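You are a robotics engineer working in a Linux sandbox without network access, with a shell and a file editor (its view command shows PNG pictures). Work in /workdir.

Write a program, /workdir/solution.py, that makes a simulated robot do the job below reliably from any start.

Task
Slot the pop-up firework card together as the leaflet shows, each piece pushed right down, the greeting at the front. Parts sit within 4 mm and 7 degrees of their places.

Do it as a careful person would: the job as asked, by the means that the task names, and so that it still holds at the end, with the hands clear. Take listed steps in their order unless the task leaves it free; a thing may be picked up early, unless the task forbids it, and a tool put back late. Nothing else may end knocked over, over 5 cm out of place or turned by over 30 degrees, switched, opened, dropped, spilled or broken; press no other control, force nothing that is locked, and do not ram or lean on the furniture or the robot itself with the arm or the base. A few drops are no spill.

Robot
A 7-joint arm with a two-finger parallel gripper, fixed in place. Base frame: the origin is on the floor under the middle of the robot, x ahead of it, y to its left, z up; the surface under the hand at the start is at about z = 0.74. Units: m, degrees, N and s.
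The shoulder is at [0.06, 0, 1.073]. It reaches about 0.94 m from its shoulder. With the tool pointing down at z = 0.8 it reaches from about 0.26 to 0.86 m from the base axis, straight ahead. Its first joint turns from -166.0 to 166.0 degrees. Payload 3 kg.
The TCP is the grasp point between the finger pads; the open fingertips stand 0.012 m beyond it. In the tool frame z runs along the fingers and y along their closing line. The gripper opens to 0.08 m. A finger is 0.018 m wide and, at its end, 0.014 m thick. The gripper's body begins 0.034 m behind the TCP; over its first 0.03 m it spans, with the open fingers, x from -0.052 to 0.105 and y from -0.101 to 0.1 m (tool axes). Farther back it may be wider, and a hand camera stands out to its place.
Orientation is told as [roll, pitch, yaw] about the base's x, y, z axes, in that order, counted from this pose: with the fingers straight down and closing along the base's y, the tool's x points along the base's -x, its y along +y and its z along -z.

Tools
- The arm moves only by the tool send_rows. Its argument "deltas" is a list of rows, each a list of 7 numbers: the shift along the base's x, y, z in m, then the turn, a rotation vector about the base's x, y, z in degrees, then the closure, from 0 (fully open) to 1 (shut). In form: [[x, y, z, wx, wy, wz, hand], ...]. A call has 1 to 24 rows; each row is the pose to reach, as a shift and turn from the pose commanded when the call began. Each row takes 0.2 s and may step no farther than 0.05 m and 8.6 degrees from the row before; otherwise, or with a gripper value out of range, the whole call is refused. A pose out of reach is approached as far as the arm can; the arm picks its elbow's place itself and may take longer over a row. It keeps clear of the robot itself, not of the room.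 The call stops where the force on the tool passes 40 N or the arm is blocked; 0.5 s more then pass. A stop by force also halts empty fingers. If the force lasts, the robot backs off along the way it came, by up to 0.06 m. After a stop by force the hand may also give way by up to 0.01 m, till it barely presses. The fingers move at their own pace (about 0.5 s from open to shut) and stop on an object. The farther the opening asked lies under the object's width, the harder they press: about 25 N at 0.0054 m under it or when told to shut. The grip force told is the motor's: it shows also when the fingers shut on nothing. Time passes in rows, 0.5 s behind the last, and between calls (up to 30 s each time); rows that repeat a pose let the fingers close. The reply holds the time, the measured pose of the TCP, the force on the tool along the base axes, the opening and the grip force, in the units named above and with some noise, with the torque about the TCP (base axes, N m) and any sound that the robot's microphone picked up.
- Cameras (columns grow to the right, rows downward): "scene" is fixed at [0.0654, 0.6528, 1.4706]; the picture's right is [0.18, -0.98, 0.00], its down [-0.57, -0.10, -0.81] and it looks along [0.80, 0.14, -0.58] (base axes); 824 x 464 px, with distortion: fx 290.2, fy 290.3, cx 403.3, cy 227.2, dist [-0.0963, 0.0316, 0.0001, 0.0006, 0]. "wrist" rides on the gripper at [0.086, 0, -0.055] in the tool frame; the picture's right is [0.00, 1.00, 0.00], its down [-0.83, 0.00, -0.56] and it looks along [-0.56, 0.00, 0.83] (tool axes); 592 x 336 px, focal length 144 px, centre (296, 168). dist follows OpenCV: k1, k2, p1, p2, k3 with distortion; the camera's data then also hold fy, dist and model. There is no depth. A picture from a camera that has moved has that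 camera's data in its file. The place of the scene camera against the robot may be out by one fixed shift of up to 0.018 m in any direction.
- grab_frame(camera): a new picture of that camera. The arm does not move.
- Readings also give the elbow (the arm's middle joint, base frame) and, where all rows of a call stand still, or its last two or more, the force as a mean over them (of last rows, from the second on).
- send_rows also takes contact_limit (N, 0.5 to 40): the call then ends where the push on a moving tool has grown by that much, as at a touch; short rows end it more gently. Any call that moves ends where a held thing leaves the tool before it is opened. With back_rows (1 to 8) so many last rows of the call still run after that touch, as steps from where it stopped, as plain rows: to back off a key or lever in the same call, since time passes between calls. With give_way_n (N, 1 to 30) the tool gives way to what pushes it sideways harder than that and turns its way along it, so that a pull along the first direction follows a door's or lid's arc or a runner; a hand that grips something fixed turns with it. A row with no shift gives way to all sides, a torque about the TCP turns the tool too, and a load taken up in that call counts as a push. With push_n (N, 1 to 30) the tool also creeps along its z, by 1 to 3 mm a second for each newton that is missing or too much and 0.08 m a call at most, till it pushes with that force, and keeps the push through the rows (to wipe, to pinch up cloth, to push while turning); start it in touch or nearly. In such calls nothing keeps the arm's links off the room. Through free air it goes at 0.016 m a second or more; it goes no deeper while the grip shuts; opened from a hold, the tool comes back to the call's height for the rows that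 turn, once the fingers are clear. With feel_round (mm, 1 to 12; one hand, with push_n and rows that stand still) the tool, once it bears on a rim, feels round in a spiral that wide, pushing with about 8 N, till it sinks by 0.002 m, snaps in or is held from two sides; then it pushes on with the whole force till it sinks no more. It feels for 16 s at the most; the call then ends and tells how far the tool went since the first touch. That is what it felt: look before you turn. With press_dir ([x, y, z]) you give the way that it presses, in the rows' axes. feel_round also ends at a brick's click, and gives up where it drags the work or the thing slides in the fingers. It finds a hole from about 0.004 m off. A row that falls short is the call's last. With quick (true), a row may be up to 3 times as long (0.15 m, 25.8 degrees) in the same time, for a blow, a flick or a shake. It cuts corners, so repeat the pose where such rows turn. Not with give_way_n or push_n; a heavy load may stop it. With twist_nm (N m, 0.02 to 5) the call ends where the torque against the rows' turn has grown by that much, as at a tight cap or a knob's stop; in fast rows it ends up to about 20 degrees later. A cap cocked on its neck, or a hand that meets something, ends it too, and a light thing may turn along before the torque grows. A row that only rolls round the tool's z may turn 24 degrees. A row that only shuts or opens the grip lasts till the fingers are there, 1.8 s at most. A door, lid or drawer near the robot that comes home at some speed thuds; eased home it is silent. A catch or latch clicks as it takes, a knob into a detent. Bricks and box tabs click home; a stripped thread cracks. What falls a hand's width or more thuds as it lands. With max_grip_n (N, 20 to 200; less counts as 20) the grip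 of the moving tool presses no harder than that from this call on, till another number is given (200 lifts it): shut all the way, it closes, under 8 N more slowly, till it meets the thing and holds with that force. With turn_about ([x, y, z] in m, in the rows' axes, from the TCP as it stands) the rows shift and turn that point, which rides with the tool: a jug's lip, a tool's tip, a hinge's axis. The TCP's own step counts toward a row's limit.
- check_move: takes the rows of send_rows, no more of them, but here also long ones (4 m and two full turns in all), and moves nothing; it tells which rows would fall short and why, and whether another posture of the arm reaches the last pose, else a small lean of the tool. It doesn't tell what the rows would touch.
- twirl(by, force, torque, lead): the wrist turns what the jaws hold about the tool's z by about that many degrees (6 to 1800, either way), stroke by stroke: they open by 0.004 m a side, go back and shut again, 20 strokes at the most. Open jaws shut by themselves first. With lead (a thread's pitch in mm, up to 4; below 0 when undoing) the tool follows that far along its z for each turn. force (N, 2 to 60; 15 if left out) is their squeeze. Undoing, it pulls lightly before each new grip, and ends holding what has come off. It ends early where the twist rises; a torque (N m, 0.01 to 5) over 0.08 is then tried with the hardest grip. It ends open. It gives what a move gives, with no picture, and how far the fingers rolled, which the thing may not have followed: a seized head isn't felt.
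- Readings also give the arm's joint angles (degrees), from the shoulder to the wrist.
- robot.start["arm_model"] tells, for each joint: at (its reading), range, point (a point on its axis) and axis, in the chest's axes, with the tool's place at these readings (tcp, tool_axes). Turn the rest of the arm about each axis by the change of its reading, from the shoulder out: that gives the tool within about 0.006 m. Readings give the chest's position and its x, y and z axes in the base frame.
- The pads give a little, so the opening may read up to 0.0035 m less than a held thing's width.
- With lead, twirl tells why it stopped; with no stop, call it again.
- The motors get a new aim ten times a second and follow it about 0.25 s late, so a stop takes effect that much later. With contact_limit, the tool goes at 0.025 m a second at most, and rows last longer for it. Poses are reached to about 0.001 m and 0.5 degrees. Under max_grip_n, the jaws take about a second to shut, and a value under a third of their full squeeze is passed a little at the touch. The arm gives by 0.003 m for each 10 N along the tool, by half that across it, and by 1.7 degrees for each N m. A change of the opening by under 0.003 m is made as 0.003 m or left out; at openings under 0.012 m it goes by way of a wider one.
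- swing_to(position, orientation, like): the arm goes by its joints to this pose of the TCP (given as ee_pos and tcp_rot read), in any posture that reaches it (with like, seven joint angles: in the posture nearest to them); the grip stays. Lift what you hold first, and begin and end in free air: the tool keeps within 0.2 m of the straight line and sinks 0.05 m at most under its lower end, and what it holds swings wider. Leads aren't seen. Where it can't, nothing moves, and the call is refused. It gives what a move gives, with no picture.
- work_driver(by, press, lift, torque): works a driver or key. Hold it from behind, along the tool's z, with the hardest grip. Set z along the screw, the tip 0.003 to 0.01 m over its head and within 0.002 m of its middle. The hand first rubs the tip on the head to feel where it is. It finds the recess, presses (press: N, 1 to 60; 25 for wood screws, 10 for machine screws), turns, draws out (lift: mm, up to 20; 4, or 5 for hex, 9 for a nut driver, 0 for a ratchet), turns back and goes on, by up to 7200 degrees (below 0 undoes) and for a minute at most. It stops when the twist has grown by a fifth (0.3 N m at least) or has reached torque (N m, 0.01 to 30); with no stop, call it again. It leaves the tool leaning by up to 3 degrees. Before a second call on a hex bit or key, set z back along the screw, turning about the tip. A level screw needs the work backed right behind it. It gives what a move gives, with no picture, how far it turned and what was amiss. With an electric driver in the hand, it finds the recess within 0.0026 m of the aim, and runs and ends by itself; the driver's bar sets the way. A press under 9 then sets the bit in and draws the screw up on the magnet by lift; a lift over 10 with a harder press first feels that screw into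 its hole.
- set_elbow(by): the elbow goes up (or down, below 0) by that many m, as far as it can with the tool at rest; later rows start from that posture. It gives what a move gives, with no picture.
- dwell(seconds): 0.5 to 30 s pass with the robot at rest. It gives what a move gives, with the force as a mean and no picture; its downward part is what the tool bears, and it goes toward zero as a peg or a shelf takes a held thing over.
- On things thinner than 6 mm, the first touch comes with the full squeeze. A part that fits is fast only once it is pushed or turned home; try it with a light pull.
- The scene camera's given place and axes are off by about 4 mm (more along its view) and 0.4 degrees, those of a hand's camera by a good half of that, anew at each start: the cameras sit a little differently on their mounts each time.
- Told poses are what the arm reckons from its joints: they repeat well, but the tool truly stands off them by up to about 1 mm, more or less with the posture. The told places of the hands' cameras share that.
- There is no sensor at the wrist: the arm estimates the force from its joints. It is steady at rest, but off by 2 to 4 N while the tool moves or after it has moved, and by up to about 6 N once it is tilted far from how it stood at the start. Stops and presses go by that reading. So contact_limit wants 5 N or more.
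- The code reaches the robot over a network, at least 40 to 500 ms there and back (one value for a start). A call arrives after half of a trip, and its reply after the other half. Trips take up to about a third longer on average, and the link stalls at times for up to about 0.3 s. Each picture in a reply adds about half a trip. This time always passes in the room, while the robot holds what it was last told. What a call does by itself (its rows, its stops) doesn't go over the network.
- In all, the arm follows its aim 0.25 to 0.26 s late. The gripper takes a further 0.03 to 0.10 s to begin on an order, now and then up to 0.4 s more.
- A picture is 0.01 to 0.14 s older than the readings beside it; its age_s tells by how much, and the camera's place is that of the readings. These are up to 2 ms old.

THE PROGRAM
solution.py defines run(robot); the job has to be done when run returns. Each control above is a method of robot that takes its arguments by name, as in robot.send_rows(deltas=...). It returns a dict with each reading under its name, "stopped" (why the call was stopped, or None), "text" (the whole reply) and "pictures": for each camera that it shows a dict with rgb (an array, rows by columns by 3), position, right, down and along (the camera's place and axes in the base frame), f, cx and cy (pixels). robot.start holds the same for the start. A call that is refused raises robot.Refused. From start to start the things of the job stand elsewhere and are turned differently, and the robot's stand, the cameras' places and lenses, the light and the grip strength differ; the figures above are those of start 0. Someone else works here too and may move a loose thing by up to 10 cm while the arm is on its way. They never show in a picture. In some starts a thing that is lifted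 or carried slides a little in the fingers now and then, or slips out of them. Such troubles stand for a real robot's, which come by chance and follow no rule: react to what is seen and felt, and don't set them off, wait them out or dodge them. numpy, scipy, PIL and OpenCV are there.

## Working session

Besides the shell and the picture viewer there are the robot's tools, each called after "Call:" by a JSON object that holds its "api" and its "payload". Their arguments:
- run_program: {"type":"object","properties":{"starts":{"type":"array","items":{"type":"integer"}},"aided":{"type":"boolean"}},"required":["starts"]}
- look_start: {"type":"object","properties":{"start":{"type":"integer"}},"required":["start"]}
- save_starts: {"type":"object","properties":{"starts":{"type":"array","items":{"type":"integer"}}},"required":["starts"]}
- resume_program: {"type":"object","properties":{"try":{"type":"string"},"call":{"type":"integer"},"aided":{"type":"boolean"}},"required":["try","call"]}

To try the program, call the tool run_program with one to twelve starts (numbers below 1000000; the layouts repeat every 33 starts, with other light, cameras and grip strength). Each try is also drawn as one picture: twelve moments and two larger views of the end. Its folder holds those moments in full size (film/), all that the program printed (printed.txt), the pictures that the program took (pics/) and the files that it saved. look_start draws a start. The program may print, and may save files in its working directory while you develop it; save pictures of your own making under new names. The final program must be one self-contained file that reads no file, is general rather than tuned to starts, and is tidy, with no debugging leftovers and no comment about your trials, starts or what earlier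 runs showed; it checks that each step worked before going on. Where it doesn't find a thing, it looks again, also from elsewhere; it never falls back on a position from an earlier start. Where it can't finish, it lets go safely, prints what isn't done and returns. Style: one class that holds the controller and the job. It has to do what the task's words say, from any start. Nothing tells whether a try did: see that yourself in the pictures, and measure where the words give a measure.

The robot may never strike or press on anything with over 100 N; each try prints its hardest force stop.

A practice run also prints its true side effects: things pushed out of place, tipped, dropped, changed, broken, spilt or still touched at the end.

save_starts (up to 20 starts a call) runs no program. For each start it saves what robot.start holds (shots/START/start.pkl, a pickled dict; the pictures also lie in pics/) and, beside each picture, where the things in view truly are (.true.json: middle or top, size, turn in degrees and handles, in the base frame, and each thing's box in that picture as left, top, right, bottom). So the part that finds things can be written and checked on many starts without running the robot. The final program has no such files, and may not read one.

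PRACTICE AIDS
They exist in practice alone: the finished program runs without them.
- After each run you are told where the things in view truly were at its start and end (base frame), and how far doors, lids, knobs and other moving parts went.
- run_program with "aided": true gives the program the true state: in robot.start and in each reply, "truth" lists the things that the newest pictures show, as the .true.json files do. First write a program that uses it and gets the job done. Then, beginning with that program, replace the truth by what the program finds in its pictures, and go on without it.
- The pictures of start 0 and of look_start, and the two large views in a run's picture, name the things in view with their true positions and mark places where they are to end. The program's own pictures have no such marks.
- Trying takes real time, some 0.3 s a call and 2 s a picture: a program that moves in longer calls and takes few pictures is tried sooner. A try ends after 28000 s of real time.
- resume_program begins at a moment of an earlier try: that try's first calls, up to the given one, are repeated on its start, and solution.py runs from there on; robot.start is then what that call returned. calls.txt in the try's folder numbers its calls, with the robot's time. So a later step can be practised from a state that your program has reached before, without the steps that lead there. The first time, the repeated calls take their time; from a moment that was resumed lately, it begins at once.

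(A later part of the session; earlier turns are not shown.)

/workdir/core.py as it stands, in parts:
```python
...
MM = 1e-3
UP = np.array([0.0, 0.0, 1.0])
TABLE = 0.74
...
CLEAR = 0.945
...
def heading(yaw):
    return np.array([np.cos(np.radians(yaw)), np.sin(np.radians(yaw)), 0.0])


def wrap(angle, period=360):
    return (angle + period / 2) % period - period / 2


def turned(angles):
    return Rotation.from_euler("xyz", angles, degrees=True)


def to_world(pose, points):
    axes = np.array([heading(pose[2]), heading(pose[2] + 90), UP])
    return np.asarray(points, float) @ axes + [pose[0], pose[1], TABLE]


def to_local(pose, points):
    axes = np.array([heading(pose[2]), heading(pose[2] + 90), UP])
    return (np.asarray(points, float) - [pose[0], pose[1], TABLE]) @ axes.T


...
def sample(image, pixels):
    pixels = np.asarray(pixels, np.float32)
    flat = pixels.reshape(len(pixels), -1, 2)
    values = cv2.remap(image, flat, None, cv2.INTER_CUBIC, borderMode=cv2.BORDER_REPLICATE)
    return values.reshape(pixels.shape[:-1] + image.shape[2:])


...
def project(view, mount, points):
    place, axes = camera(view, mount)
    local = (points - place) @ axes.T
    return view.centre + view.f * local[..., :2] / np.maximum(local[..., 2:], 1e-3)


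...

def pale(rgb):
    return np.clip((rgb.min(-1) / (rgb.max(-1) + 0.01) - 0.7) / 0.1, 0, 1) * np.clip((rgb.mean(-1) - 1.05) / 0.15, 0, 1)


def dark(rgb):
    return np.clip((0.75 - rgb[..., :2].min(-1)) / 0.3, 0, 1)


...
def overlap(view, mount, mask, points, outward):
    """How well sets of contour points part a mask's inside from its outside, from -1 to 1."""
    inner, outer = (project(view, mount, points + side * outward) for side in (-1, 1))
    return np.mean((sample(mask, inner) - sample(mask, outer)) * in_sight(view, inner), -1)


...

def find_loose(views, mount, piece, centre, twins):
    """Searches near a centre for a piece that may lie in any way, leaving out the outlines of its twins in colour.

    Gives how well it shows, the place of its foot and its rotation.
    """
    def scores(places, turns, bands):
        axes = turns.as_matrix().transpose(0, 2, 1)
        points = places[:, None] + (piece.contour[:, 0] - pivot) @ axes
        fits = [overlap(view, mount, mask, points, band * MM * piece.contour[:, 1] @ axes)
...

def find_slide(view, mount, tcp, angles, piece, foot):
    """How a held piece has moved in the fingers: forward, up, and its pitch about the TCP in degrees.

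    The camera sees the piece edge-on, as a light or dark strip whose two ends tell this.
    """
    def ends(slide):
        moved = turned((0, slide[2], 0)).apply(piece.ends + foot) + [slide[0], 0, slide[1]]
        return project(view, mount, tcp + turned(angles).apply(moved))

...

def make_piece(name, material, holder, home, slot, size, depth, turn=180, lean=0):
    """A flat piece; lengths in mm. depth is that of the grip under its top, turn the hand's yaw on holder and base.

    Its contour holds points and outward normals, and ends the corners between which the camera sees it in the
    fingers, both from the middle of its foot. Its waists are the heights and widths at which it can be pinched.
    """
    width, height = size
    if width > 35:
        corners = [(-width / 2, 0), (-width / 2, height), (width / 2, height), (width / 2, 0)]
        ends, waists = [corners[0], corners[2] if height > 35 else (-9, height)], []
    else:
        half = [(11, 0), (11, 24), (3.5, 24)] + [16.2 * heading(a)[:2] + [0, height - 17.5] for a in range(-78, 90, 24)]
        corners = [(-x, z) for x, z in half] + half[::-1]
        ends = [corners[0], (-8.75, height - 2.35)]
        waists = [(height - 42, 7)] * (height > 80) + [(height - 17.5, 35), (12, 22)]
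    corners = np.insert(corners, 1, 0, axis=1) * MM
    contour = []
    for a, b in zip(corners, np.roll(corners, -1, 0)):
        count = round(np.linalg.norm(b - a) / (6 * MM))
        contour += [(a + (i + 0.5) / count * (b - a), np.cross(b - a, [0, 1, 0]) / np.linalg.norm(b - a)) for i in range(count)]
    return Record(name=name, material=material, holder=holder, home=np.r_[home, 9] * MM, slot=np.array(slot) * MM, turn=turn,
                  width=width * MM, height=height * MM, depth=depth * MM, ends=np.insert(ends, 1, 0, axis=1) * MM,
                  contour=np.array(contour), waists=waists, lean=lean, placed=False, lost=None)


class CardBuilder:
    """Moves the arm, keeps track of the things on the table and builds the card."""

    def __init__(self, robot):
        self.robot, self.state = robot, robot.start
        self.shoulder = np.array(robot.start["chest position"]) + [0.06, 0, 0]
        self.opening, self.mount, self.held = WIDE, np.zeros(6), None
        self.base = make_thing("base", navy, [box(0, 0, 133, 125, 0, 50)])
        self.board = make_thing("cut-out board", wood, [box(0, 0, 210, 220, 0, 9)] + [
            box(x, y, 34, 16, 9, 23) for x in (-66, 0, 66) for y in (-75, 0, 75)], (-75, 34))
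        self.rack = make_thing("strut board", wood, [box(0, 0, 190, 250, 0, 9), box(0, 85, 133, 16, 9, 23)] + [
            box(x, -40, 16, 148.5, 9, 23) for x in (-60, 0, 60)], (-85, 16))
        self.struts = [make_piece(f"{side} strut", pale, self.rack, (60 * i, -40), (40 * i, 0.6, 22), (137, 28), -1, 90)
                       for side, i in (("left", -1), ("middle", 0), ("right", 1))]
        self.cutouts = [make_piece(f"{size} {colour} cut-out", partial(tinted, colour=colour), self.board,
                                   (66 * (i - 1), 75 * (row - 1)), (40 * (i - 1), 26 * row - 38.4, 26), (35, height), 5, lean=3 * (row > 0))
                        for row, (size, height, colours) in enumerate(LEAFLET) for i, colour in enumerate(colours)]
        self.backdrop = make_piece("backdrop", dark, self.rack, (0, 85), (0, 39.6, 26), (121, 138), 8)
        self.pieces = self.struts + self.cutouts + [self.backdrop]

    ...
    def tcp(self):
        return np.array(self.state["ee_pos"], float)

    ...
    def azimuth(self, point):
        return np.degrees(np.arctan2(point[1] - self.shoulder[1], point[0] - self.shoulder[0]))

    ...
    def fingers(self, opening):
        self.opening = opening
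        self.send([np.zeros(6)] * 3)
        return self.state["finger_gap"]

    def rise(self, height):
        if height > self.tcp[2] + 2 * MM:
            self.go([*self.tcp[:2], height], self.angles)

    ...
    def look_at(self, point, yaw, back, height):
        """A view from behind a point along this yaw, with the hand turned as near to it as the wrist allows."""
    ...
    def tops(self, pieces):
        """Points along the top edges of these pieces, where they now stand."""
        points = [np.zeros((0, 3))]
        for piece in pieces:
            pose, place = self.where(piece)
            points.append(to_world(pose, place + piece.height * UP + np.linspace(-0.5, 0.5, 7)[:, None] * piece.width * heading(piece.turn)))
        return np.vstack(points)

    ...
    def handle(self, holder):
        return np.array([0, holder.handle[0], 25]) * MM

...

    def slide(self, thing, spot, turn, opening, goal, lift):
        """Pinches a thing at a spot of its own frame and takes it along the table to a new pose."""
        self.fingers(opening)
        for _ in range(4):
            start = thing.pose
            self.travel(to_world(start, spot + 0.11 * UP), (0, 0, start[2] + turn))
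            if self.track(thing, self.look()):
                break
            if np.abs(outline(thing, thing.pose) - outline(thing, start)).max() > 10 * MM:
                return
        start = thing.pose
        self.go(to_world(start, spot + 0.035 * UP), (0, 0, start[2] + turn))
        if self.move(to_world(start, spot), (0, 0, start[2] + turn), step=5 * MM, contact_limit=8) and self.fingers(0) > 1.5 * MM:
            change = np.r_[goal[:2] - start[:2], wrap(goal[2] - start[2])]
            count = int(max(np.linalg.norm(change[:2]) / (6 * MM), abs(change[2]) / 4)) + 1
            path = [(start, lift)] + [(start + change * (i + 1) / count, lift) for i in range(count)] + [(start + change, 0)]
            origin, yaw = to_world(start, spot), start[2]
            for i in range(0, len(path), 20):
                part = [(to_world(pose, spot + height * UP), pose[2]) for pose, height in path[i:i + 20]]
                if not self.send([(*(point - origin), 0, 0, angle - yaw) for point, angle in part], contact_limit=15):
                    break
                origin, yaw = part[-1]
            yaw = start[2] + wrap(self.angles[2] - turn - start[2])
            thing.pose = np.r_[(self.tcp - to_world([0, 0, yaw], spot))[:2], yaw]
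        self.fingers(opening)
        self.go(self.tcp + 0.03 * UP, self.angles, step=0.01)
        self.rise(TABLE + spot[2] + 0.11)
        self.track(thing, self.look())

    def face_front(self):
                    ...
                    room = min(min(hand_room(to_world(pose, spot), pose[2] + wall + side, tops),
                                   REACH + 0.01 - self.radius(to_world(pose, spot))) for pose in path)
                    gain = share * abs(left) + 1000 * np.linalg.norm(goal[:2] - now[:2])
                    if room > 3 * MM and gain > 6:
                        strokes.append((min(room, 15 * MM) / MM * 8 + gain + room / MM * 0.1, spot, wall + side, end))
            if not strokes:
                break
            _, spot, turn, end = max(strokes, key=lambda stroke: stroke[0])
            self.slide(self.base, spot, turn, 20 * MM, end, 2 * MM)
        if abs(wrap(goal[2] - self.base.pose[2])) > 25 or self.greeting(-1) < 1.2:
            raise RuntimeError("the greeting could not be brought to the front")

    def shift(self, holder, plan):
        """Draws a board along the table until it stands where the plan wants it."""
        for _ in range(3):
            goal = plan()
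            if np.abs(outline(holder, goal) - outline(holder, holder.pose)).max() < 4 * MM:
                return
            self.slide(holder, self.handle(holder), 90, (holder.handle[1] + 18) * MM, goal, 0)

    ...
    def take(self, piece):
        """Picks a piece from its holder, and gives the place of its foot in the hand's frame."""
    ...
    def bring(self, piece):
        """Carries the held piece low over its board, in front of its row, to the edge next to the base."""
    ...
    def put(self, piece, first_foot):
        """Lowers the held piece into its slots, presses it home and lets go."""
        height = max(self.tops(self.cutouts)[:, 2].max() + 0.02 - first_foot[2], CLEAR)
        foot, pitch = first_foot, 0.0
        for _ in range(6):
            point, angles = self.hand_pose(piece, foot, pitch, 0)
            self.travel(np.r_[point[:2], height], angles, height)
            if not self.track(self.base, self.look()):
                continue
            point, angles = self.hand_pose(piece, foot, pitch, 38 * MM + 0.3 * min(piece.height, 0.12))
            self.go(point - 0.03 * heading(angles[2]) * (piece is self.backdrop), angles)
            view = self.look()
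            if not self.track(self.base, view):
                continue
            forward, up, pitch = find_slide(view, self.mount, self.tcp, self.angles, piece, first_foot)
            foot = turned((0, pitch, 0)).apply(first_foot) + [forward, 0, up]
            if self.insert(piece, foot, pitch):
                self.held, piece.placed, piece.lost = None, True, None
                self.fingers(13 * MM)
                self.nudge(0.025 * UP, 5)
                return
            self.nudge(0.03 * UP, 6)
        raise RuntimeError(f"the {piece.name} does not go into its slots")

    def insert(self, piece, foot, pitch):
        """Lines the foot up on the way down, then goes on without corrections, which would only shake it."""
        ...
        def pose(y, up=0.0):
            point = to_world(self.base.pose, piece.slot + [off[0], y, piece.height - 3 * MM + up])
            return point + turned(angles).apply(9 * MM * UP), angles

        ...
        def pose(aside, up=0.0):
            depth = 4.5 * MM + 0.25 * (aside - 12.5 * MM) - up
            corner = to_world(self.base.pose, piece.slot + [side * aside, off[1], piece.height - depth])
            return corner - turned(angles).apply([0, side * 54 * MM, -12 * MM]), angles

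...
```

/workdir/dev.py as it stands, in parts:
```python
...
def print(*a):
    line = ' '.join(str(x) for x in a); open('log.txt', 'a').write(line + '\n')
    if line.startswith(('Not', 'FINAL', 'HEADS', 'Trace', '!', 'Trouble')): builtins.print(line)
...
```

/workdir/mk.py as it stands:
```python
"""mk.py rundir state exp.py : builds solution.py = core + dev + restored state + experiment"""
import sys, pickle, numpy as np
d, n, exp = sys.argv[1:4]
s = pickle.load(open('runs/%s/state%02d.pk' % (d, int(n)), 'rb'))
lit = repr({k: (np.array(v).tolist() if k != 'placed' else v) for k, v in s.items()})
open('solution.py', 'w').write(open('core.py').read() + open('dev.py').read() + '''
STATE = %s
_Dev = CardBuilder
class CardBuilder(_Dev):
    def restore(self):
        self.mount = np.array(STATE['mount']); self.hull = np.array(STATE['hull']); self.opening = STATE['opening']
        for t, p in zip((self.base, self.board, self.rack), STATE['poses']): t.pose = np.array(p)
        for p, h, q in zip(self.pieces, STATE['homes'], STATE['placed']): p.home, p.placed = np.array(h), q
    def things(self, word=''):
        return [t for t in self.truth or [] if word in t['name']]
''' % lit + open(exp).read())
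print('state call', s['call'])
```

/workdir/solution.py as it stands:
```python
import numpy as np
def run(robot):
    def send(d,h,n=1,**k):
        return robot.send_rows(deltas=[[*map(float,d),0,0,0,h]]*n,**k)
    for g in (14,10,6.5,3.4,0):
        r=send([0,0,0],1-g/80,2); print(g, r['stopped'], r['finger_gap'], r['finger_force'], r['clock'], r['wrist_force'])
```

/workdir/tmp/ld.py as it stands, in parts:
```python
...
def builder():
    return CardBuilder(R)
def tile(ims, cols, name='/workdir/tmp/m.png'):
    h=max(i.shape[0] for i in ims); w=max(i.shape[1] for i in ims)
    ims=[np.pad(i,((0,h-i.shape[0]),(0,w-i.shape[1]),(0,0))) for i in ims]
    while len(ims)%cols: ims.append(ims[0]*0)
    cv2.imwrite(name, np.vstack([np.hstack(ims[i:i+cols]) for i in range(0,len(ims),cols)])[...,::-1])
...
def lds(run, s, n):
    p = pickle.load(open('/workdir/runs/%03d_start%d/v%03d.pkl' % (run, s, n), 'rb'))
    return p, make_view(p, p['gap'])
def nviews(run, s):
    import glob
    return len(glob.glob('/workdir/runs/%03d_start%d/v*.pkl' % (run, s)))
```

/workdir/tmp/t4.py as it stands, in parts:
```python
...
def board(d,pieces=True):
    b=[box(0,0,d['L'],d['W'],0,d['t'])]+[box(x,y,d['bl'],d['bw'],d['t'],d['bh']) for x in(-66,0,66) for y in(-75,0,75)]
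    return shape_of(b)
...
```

View /workdir/tmp/m.png

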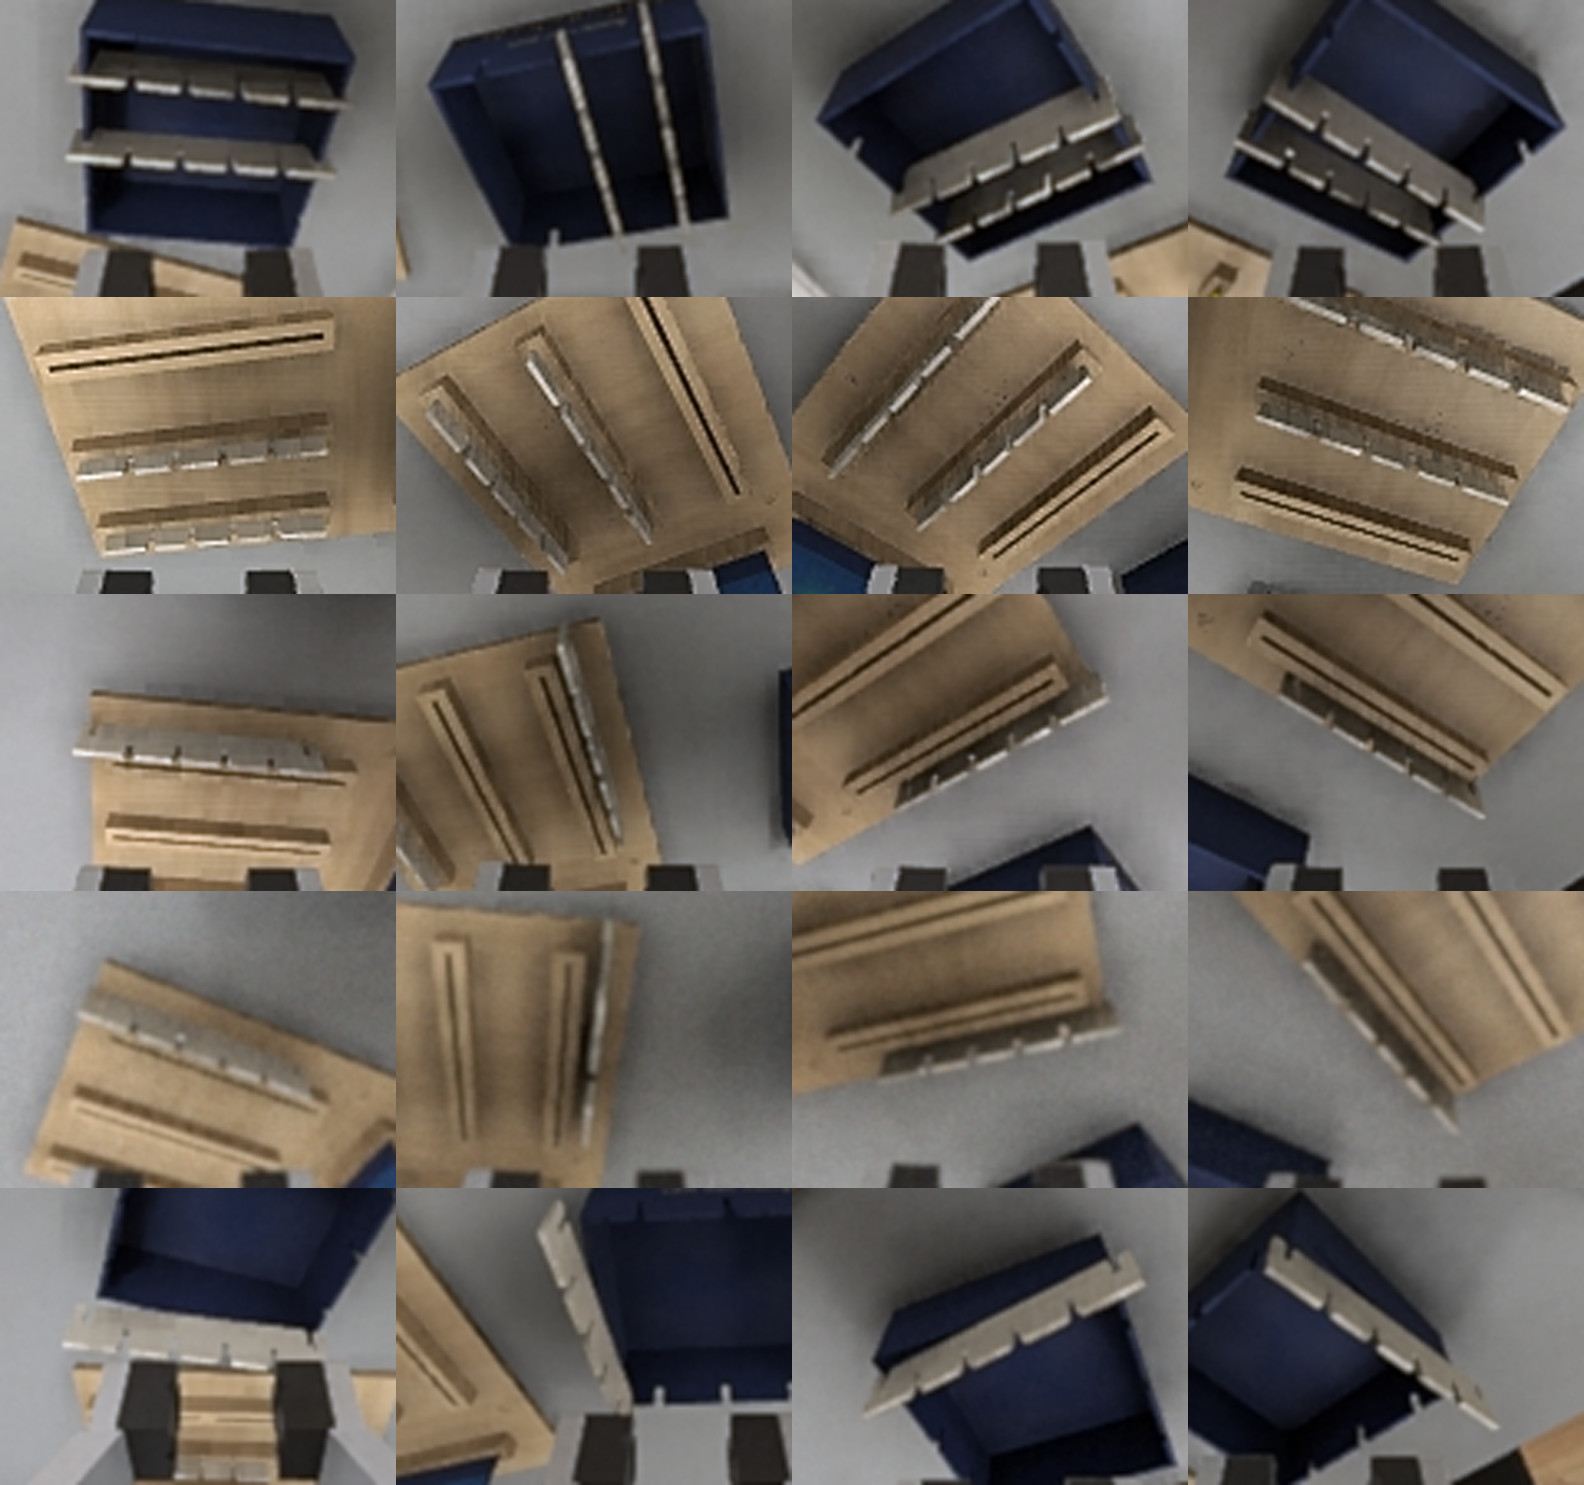

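```bash
cd /workdir; grep -H "! slip" runs/0{17,28,34}_*/log.txt | cut -c1-150; grep -H -i "Not fin" runs/0{12,15,16,17,28,34}_*/log.txt runs/017_*/printed.txt | cut -c1-170; cat tmp/e7.py
```

```text
runs/028_start11/log.txt:! slip at call 98 put middle strut [273. -14. 205.]
runs/028_start15/log.txt:! slip at call 105 take middle strut [499. -20.  70.]
runs/028_start16/log.txt:! slip at call 92 put middle strut [426. -24. 188.]
runs/028_start18/log.txt:! slip at call 447 put tall yellow cut-out [ 87.  55. 272.]
runs/028_start18/log.txt:! slip at call 560 grip [-132. -176.  198.]
runs/028_start6/log.txt:! slip at call 459 put tall yellow cut-out [166.  31. 272.]
runs/034_start20/log.txt:! slip at call 130 put right strut [451.   2. 205.]
runs/034_start24/log.txt:! slip at call 233 take short teal cut-out [ 49. -95. 100.]
runs/034_start24/log.txt:! slip at call 321 put medium teal cut-out [214. -83. 229.]
runs/034_start25/log.txt:! slip at call 61 put left strut [276. -37. 204.]
runs/015_start0/log.txt:Not finished: the backdrop does not go into its slots.
runs/015_start6/log.txt:Not finished: the hand did not get to [0.577 0.245 0.971]: stopped in row 10: the held thing left the tool; the commanded pose is now the measured
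runs/016_start5/log.txt:Not finished: the hand did not get to [0.397 0.498 0.971]: stopped in row 5: the held thing left the tool; the commanded pose is now the measured 
runs/017_start11/log.txt:Not finished: the hand did not get to [0.604 0.254 0.997]: stopped in row 6: the held thing left the tool; the commanded pose is now the measured
runs/017_start13/log.txt:Not finished: the hand did not get to [0.84  0.244 0.945]: out of reach.
runs/028_start11/log.txt:Not finished: the middle strut fell and is nowhere to be seen.
runs/028_start15/log.txt:Not finished: the middle strut fell and is nowhere to be seen.
runs/028_start16/log.txt:Not finished: the middle strut fell and is nowhere to be seen.
runs/034_start19/log.txt:Not finished: some pieces still lean in their slots.
runs/034_start20/log.txt:Not finished: the right strut fell and is nowhere to be seen.
runs/034_start23/log.txt:Not finished: the nine cut-outs are not all to be seen on their board.
runs/034_start24/log.txt:Not finished: the medium teal cut-out does not go into its slots.
runs/034_start25/log.txt:Not finished: the left strut fell and is nowhere to be seen.
runs/017_start11/printed.txt:Not finished: the hand did not get to [0.604 0.254 0.997]: stopped in row 6: the held thing left the tool; the commanded pose is now the meas
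runs/017_start13/printed.txt:Not finished: the hand did not get to [0.84  0.244 0.945]: out of reach.
    fuse = None
    def send(self, rows, **k):
        if self.held and self.fuse is not None and self.held.lost is None:
            if self.fuse < len(rows):
                n, self.fuse = self.fuse, None
                rows = [[*map(float, r), 1.0 if i < n else 0.9] for i, r in enumerate(list(rows)[:n + 3])] 
                self.state = self.robot.send_rows(deltas=rows); self.state = self.robot.send_rows(deltas=[[0, 0, 0, 0, 0, 0, 0.9]] * 2)
                piece, self.held = self.held, None; piece.lost = self.tcp; self.opening = 0.008
                raise LookupError('dropped %s at %s' % (piece.name[:11], (to_local(self.board.pose, self.tcp) * 1e3).round()))
            self.fuse -= len(rows)
        return super().send(rows, **k)
    def take(self, piece):
        self.fuse = int(self.rng.integers(LO, HI)) if 'cut' in piece.name else None
        return super().take(piece)
    def build(self):
        self.restore(); self.rng = np.random.default_rng(SEED)
        for step in (self.pieces[i:i + 3] for i in range(0, 13, 3)):
            for piece in step * 2:
                if not piece.placed:
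                    self.install(piece)
            for piece in step:
                if not piece.placed: print('! FAILED', piece.name)
        self.inspect()
SEED, LO, HI = 1, 4, 26grep: runs/012_*/log.txt: No such file or directory
```

```bash
cd /workdir; python3 - <<'E'
import re
s=open('core.py').read()
s=s.replace('''    def rise(self, height):
        if height > self.tcp[2]''','''    def pinch(self, width):
        """Shuts the fingers in steps on a thing that stands firm, so that they don't strike it."""
        for opening in (width + 7 * MM, width + 3.5 * MM, width + 0.3 * MM):
            self.fingers(opening)
        return self.fingers(0) > width / 2

    def rise(self, height):
        if height > self.tcp[2]''')
s=s.replace('''    def slide(self, thing, spot, turn, opening, goal, lift):
        """Pinches a thing at a spot of its own frame and takes it along the table to a new pose."""
        self.fingers(opening)''','''    def slide(self, thing, spot, turn, width, goal, lift):
        """Pinches a thing at a spot of its own frame and takes it along the table to a new pose."""
        opening = width + 17 * MM
        self.fingers(opening)''')
s=s.replace("contact_limit=8) and self.fingers(0) > 1.5 * MM:\n            change","contact_limit=8) and self.pinch(width):\n            change")
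s=s.replace("self.slide(self.base, spot, turn, 20 * MM, end, 2 * MM)","self.slide(self.base, spot, turn, 3 * MM, end, 2 * MM)")
s=s.replace("self.slide(holder, self.handle(holder), 90, (holder.handle[1] + 18) * MM, goal, 0)","self.slide(holder, self.handle(holder), 90, holder.handle[1] * MM, goal, 0)")
s=s.replace('''        height = max(self.tops(self.cutouts)[:, 2].max() + 0.02 - first_foot[2], CLEAR)
''','''        height = max(self.tops(self.cutouts)[:, 2].max() + 0.02 - first_foot[2], CLEAR)
        height = TABLE + 0.13 if piece in self.struts else height
''')
open('core.py','w').write(s)
E
grep -n "piece in self.struts\|self.pieces.index\| is self.backdrop" core.py dev.py | head; cat > tmp/e10.py <<'E'
    fuse = None
    def send(self, rows, **k):
        if self.held and self.fuse is not None and self.tag.startswith('put'):
            if self.fuse < len(rows):
                n, self.fuse = self.fuse, None
                rows = [[*map(float, r), 1.0 if i < n else 0.9] for i, r in enumerate(list(rows)[:n + 3])] 
                self.state = self.robot.send_rows(deltas=rows); self.state = self.robot.send_rows(deltas=[[0, 0, 0, 0, 0, 0, 0.9]] * 2)
                piece, self.held = self.held, None; piece.lost = self.tcp; self.opening = 0.008
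                raise LookupError('dropped %s at %s' % (piece.name[:11], (to_local(self.board.pose, self.tcp) * 1e3).round()))
            self.fuse -= len(rows)
        return super().send(rows, **k)
    def build(self):
        self.restore()
        for piece, fuse in zip(self.struts, FUSES):
            self.fuse = fuse
            try:
                foot = self.take(piece); self.bring(piece); self.put(piece, foot)
            except LookupError as e:
                print('!', e); self.fingers(0.02); c = piece.lost; self.tag = 'seek ' + piece.name
                for turn in (-60, 10, 80, 150): self.look_at(c, self.azimuth(c) + turn, 0.07, 0.925)
                print('! v', self.n - 4, [(t['centre'], t['yaw'], t['tilt']) for t in self.things('card strut')])
FUSES = (6, 4, 2)
E
python3 mk.py 034_start21 0 tmp/e10.py; python3 mk.py 034_start22 0 tmp/e10.py;  python3 mk.py 034_start19 0 tmp/e10.py
```

```text
core.py:688:                      for piece in self.struts[::2] + self.cutouts[:3:2]]
core.py:807:        height = TABLE + 0.13 if piece in self.struts else height
core.py:815:            self.go(point - 0.03 * heading(angles[2]) * (piece is self.backdrop), angles)
dev.py:65:        pickle.dump(dict(mount=self.mount, poses=[t.pose for t in (self.base, self.board, self.rack)], homes=[p.home for p in self.pieces], placed=[p.placed for p in self.pieces], hull=self.hull, opening=self.opening, call=self.calls + self.n), open('state%02d.pk' % self.pieces.index(piece) if False else 'state%02d.pk' % [p.name for p in self.pieces].index(piece.name), 'wb'))
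dev.py:88:        self.tag = 'guide'; self.acts.append('g%d' % (self.pieces.index(piece) - 3)); print(' guide', piece.name, off * 1e3); super().guide(piece, off, goal)
dev.py:90:        self.tag = 'push'; self.acts.append('p%d' % (self.pieces.index(piece) - 3)); print(' push', piece.name, off * 1e3); super().push_upright(piece, off)
state call 46
state call 48
state call 47
```

```bash
cd /workdir; grep -n "def pinch" core.py; tail -5 solution.py; python3 mk.py 034_start19 0 tmp/e10.py; sed -n 44,50p runs/034_start19/calls.txt
```

```text
497:    def pinch(self, width):
            except LookupError as e:
                print('!', e); self.fingers(0.02); c = piece.lost; self.tag = 'seek ' + piece.name
                for turn in (-60, 10, 80, 150): self.look_at(c, self.azimuth(c) + turn, 0.07, 0.925)
                print('! v', self.n - 4, [(t['centre'], t['yaw'], t['tilt']) for t in self.things('card strut')])
FUSES = (6, 4, 2)
state call 47
44 69.3 s grab_frame
45 70.2 s send_rows
46 71.5 s send_rows
47 71.6 s grab_frame
48 72.8 s send_rows
49 73.6 s send_rows
50 75.8 s send_rows
```

Call:
{"api": "resume_program", "payload": {"try": "034_start19", "call": 47, "aided": true}}

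```text
start 19: the program ran to its end; ended at 172 s after 73 calls; force stops 0; side effects: none; picture: runs/038_start19/film.png
truly, at the start (base frame, m): pop-up card base middle [0.565, 0.304, 0.765], turned -125.0 degrees; slotted card strut middle [0.738, 0.15, 0.763], turned 52.0 degrees; slotted card strut middle [0.785, 0.114, 0.763], turned 52.0 degrees; slotted card strut middle [0.832, 0.077, 0.763], turned 52.0 degrees; short firework cut-out middle [0.368, 0.47, 0.781], turned -45.0 degrees; short firework cut-out middle [0.415, 0.423, 0.781], turned -45.0 degrees; short firework cut-out middle [0.322, 0.517, 0.781], turned -45.0 degrees; medium firework cut-out middle [0.468, 0.476, 0.794], turned -45.0 degrees; medium firework cut-out middle [0.375, 0.57, 0.794], turned -45.0 degrees; medium firework cut-out middle [0.421, 0.523, 0.794], turned -45.0 degrees; tall firework cut-out middle [0.429, 0.624, 0.807], turned -45.0 degrees; tall firework cut-out middle [0.522, 0.53, 0.807], turned -45.0 degrees; tall firework cut-out middle [0.476, 0.577, 0.807], turned -45.0 degrees; night sky backdrop middle [0.86, 0.21, 0.818], turned -38.0 degrees
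truly, at the end (base frame, m): pop-up card base middle [0.565, 0.304, 0.765], turned -45.0 degrees; slotted card strut middle [0.614, 0.249, 0.754], turned 47.0 degrees; slotted card strut middle [0.668, 0.194, 0.754], turned 50.0 degrees; slotted card strut middle [0.704, 0.152, 0.763], turned 51.0 degrees; short firework cut-out middle [0.368, 0.47, 0.781], turned -45.0 degrees; short firework cut-out middle [0.415, 0.423, 0.781], turned -45.0 degrees; short firework cut-out middle [0.322, 0.517, 0.781], turned -45.0 degrees; medium firework cut-out middle [0.468, 0.476, 0.794], turned -45.0 degrees; medium firework cut-out middle [0.375, 0.57, 0.794], turned -45.0 degrees; medium firework cut-out middle [0.421, 0.523, 0.794], turned -45.0 degrees; tall firework cut-out middle [0.429, 0.624, 0.807], turned -45.0 degrees; tall firework cut-out middle [0.522, 0.53, 0.807], turned -45.0 degrees; tall firework cut-out middle [0.476, 0.577, 0.807], turned -45.0 degrees; night sky backdrop middle [0.858, 0.211, 0.818], turned -38.0 degrees; strut board middle [0.808, 0.147, 0.751], turned -38.0 degrees; pop-up card leaflet middle [0.847, 0.537, 0.873], turned -51.0 degrees
! dropped left strut at [248. -53. 130.]
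! v 1 [([0.614, 0.249, 0.754], 47.0, 14), ([0.784, 0.114, 0.763], 52.0, 0), ([0.832, 0.077, 0.763], 52.0, 0)]
! dropped middle stru at [318. -55. 130.]
! v 6 [([0.614, 0.249, 0.754], 47.0, 14), ([0.668, 0.194, 0.754], 50.0, 0), ([0.831, 0.078, 0.763], 52.0, 0)]
! dropped right strut at [384. -56. 131.]
! v 11 [([0.614, 0.249, 0.754], 47.0, 14), ([0.668, 0.194, 0.754], 50.0, 0), ([0.704, 0.152, 0.763], 51.0, 0)]
```

```bash
cd /workdir; cat > tmp/s3.py <<'E'
from ld import *
def ridge(rgb):
    blue=rgb[...,2]
    crest=cv2.morphologyEx(blue,cv2.MORPH_TOPHAT,cv2.getStructuringElement(cv2.MORPH_ELLIPSE,(5,5)))
    return np.clip(crest/0.2,0,1)*np.clip((blue/(rgb[...,0]+0.01)-0.7)/0.12,0,1)
cases=[(28,11,nviews(28,11)-24),(28,15,nviews(28,15)-24),(28,16,nviews(28,16)-24),(34,20,nviews(34,20)-24),(34,25,nviews(34,25)-24),(38,19,11)]
if __name__=='__main__':
  ims=[]
  for run,s,n in cases[1:]:
    for k in (0,1,2,3):
        p,v=lds(run,s,n+k)
        a=np.clip(v.rgb*130,0,255); m=ridge(v.rgb)[...,None]
        im=(a*0.6*(1-m)+m*np.array([0,255,0])).astype(np.uint8)
        ims.append(cv2.resize(im[60:240,166:426],None,fx=1.5,fy=1.5))
  tile(ims,4)
E
cd tmp; python3 s3.py
```

```text
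(no output)
```

View /workdir/tmp/m.png

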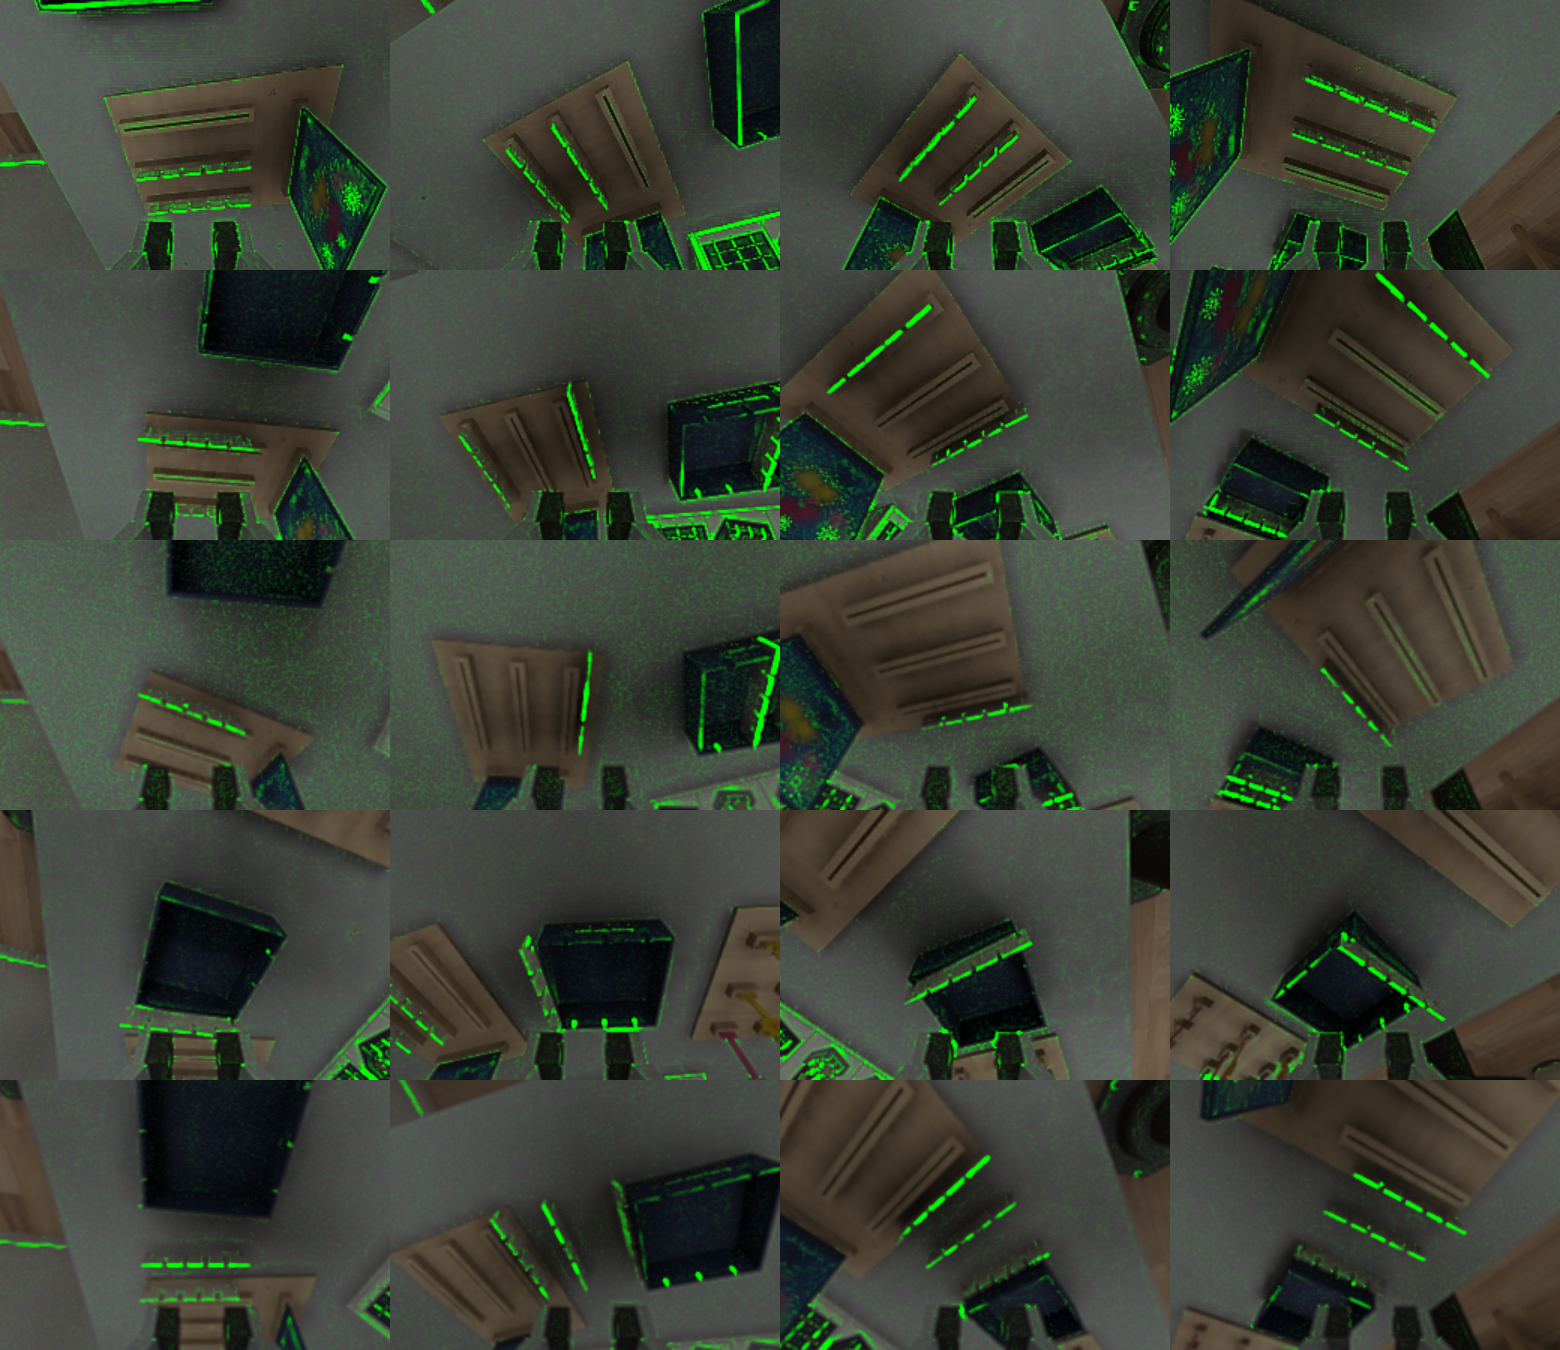

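```bash
cd /workdir; cp core.py tmp/core_v20.py; python3 - <<'E'
s=open('core.py').read()
a=s.index('def pale(rgb):'); b=s.index('def dark(rgb):')
s=s[:a]+'''def cream(rgb, width):
    """Whitish strips, less than so many pixels wide, that are brighter than what lies to either side."""
    red, blue = rgb[..., 0], rgb[..., 2]
    crest = cv2.morphologyEx(blue, cv2.MORPH_TOPHAT, cv2.getStructuringElement(cv2.MORPH_ELLIPSE, (width, width)))
    return np.tanh(crest / 0.22) * np.clip((0.27 - np.abs(blue / (np.abs(red) + 0.01) - 0.97)) / 0.12, 0, 1)


'''+s[b:]
a=s.index('def find_loose('); b=s.index('def find_slide(')
s=s[:a]+'''def find_loose(views, mount, sign, centre, twins):
    """Searches near a centre for the sign of a fallen piece, leaving out the outlines of the twins that share it.

    Gives how well it shows, the place of the piece's foot and its rotation.
    """
    def scores(places, turns, bands):
        axes = turns.as_matrix().transpose(0, 2, 1)
        points = places[:, None] + (sign.contour[:, 0] - sign.pivot) @ axes
        fits = [overlap(view, mount, mask, points, band * MM * sign.contour[:, 1] @ axes)
                for view, mask in zip(views, masks) for band in bands]
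        return np.mean(fits, 0) - 10 * np.maximum(TABLE - points[..., 2].min(1), 0)

    random, masks = np.random.default_rng(0), []
    for view in views:
        mask = sign.material(view.rgb)
        for twin in twins:
            corners = [np.int32(project(view, mount, twin).round())]
            mask = cv2.polylines(cv2.fillPoly(mask, corners, 0), corners, True, 0, 5 - 2 * sign.upright)
        masks.append(cv2.GaussianBlur(mask, (0, 0), 0.7))
    grid = np.mgrid[-160:160:4, -160:160:4, 2:130:4].reshape(3, 80, -1).transpose(1, 2, 0) * MM + [*centre[:2], TABLE]
    shown = [sample(cv2.GaussianBlur(mask, (0, 0), 2.5 - sign.upright), project(view, mount, grid)) for view, mask in zip(views, masks)]
    solid = np.maximum(np.sort(shown, 0)[:len(views) // 2 + 1].mean(0).ravel(), 1e-3) ** 4
    places = random.choice(grid.reshape(-1, 3), 6000, p=solid / solid.sum())
    turns, play = Rotation.random(len(places), random), np.array([2, 2, 6])
    if sign.upright:
        turns, play = turned(random.normal(size=places.shape) ** 3 * [0, 5, 1000]), np.array([0, 0.7, 0.7])
    best = scores(places, turns, (3.8,))
    for count, rounds, spread, bands in ((300, 16, 5, (3.8,)), (40, 40, 2.5, (3.8,)), (10, 100, 1, (2, 3.8))):
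        keep = np.argsort(-best)[:count]
        places, turns = places[keep], turns[keep]
        for _ in range(rounds):
            parents = np.tile(np.arange(count), 7)
            steps = spread * random.uniform(0.1, 1, (7 * count, 1)) ** 2 * random.normal(size=(7 * count, 6))
            steps[-count:] = sign.upright * random.normal(size=(count, 1)) * [26, 0, 0, 0, 0, 0]
            steps[:count] = 0
            places = places[parents] + turns[parents].apply(steps[:, :3] * MM)
            turns = turns[parents] * Rotation.from_rotvec(steps[:, 3:] * play, degrees=True)
            best = scores(places, turns, bands)
            keep = np.argmax(best.reshape(7, count), 0) * count + np.arange(count)
            places, turns, best = places[keep], turns[keep], best[keep]
    i = np.argmax(best)
    return best[i], places[i] - turns[i].apply(sign.pivot), turns[i]


'''+s[b:]
a=s.index('def make_piece('); b=s.index('class CardBuilder')
s=s[:a]+'''def make_contour(corners, spacing=6):
    """Points and outward normals along an upright polygon, whose corners (x, z) are in mm and go round clockwise."""
    corners, contour = np.insert(corners, 1, 0, axis=1), []
    for a, b in zip(corners, np.roll(corners, -1, 0)):
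        length = np.linalg.norm(b - a)
        contour += [((a + t * (b - a)) * MM, np.cross(b - a, [0, 1, 0]) / length)
                    for count in [round(length / spacing)] for t in (np.arange(count) + 0.5) / max(count, 1)]
    return np.array(contour)


def make_piece(name, material, holder, home, slot, size, depth, turn=180, lean=0):
    """A flat piece; lengths in mm. depth is that of the grip under its top, turn the hand's yaw on holder and base.

    Its ends are the corners between which the camera sees it in the fingers, its waists the heights and widths at
    which it can be pinched, and its signs the outlines by which it is found, all from the middle of its foot.
    """
    width, height = size
    signs = []
    if height < 35:
        notches = [(x + side * 2.2, z) for x in (-39, -13, 13, 39) for side, z in ((-1, 28), (-1, 16), (1, 16), (1, 28))]
        corners = [(-68.5, 0), (-68.5, 28), *notches, (68.5, 28), (68.5, 0)]
        ends, waists = [corners[0], (-9, height)], [(14, 28)]
        teeth = np.reshape([x for x, z in corners if z == 28], (-1, 2))
        crest = np.vstack([make_contour([(a, -1.4), (a, 1.4), (b, 1.4), (b, -1.4)], 4) for a, b in teeth])
        crest = crest[..., [0, 2, 1]] * [[1], [0.6]] + [height * MM * UP, np.zeros(3)]
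        signs = [Record(contour=crest, material=partial(material, width=5), pivot=height * MM * UP, upright=True)]
        material = partial(material, width=31)
    elif width > 35:
        corners = [(-width / 2, 0), (-width / 2, height), (width / 2, height), (width / 2, 0)]
        ends, waists = [corners[0], corners[2]], []
    else:
        half = [(11, 0), (11, 24), (3.5, 24)] + [16.2 * heading(a)[:2] + [0, height - 17.5] for a in range(-78, 90, 24)]
        corners = [(-x, z) for x, z in half] + half[::-1]
        ends = [corners[0], (-8.75, height - 2.35)]
        waists = [(height - 42, 7)] * (height > 80) + [(height - 17.5, 35), (12, 22)]
    contour = make_contour(corners)
    signs.append(Record(contour=contour, material=material, pivot=max(height - 17.5, height / 2) * MM * UP, upright=False))
    return Record(name=name, material=material, holder=holder, home=np.r_[home, 9] * MM, slot=np.array(slot) * MM, turn=turn,
                  width=width * MM, height=height * MM, depth=depth * MM, ends=np.insert(ends, 1, 0, axis=1) * MM,
                  contour=contour, signs=signs, waists=waists, lean=lean, placed=False, lost=None)


'''+s[b:]
s=s.replace('f"{side} strut", pale,','f"{side} strut", cream,')
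open('core.py','w').write(s)
E
cat > tmp/s4.py <<'E'
from ld import *
import time
cases=[(28,11,nviews(28,11)-24,1),(28,15,nviews(28,15)-24,1),(28,16,nviews(28,16)-24,1),(34,20,nviews(34,20)-24,2),(34,25,nviews(34,25)-24,0),(38,19,1,0),(38,19,6,1),(38,19,11,2)]
b=builder()
for run,s,n,i in cases:
    ps=[lds(run,s,n+k) for k in range(4)]; p=ps[0][0]; views=[v for _,v in ps]
    ts=[t for t in p['truth'] if 'card strut' in t['name']]; t=ts[i]
    piece=b.struts[i]
    c=np.mean([v.place for v in views],0)
    for sign in piece.signs:
        twins=[to_world([*o['centre'][:2],o['yaw']], sign.contour[:,0]+(o['centre'][2]-0.014-TABLE)*UP) for o in ts if o is not t]
        t0=time.time(); sc,foot,turn=find_loose(views,p['mount'],sign,c,twins)
        mid=foot+turn.apply(0.014*UP); x=turn.apply([1,0,0])
        e=(mid-t['centre'])*1e3
        print(run,s,n,sign.upright,'%.2f'%sc,'err along %.1f across %.1f up %.1f'%(e@x,e@np.cross(UP,x),e[2]),'yaw %.1f'%wrap(np.degrees(np.arctan2(x[1],x[0]))-t['yaw'],180),'pitch %.1f'%np.degrees(np.arcsin(x[2])),t['tilt'],'%.1fs'%(time.time()-t0))
        if sign.upright:
            twins.append(to_world([*t['centre'][:2],t['yaw']], sign.contour[:,0]+(t['centre'][2]-0.014-TABLE)*UP))
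            print('    without: %.2f'%find_loose(views,p['mount'],sign,c,twins)[0])
E
cd tmp; python3 s4.py
```

```text
28 11 22 True 0.41 err along -0.4 across -1.4 up -0.3 yaw -0.4 pitch 3.0 10 2.0s
    without: 0.17
28 11 22 False 0.33 err along -1.3 across 1.7 up 0.8 yaw 0.5 pitch 0.9 10 2.3s
28 15 24 True 0.46 err along -1.0 across -0.1 up 0.2 yaw 0.5 pitch -0.1 0 1.8s
    without: 0.19
28 15 24 False 0.14 err along -30.1 across 40.7 up 65.7 yaw -1.1 pitch -3.3 0 2.2s
28 16 21 True 0.39 err along 1.0 across 0.6 up 0.8 yaw 0.0 pitch -0.1 0 2.0s
    without: 0.12
28 16 21 False 0.24 err along 0.9 across -7.7 up 22.1 yaw 0.1 pitch -0.1 0 2.3s
34 20 25 True 0.31 err along -0.9 across -0.1 up 1.0 yaw 0.4 pitch -0.0 0 1.9s
    without: 0.14
34 20 25 False 0.14 err along 26.7 across -1.4 up 6.1 yaw -1.5 pitch -0.9 0 2.2s
34 25 17 True 0.33 err along -0.8 across -0.2 up -0.3 yaw 0.6 pitch -0.4 0 1.9s
    without: 0.17
34 25 17 False 0.31 err along -0.8 across -2.1 up 3.9 yaw 1.3 pitch -1.3 0 2.2s
38 19 1 True 0.18 err along 89.7 across -137.4 up 149.6 yaw -42.1 pitch 22.0 14 2.0s
    without: 0.17
38 19 1 False 0.17 err along 69.6 across -39.4 up 45.0 yaw -85.2 pitch -45.0 14 2.2s
38 19 6 True 0.31 err along -0.5 across 2.2 up 0.1 yaw 0.1 pitch 0.1 0 1.9s
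    without: 0.17
38 19 6 False 0.18 err along -0.5 across 11.1 up 19.7 yaw 0.1 pitch -0.1 0 2.2s
38 19 11 True 0.31 err along -0.5 across -2.0 up -0.6 yaw 0.4 pitch 0.4 0 1.9s
    without: 0.17
38 19 11 False 0.30 err along 0.3 across 3.5 up 4.7 yaw 0.5 pitch -1.0 0 2.2s
```

```bash
cd /workdir; cat > tmp/s5.py <<'E'
from ld import *
run,s,n=map(int,sys.argv[1:4]); w=int(sys.argv[4]) if len(sys.argv)>4 else 5
ims=[];ms=[]
for k in range(4):
    p,v=lds(run,s,n+k)
    a=np.clip(v.rgb*130,0,255); m=cream(v.rgb,w)[...,None]
    ims.append(cv2.resize(a.astype(np.uint8)[60:240,186:406],None,fx=1.8,fy=1.8,interpolation=cv2.INTER_CUBIC))
    im=(a*0.6*(1-m)+m*np.array([0,255,0])).astype(np.uint8)
    ms.append(cv2.resize(im[60:240,186:406],None,fx=1.8,fy=1.8))
tile(ims+ms,4)
E
cd tmp; python3 s5.py 38 19 1
```

```text
(no output)
```

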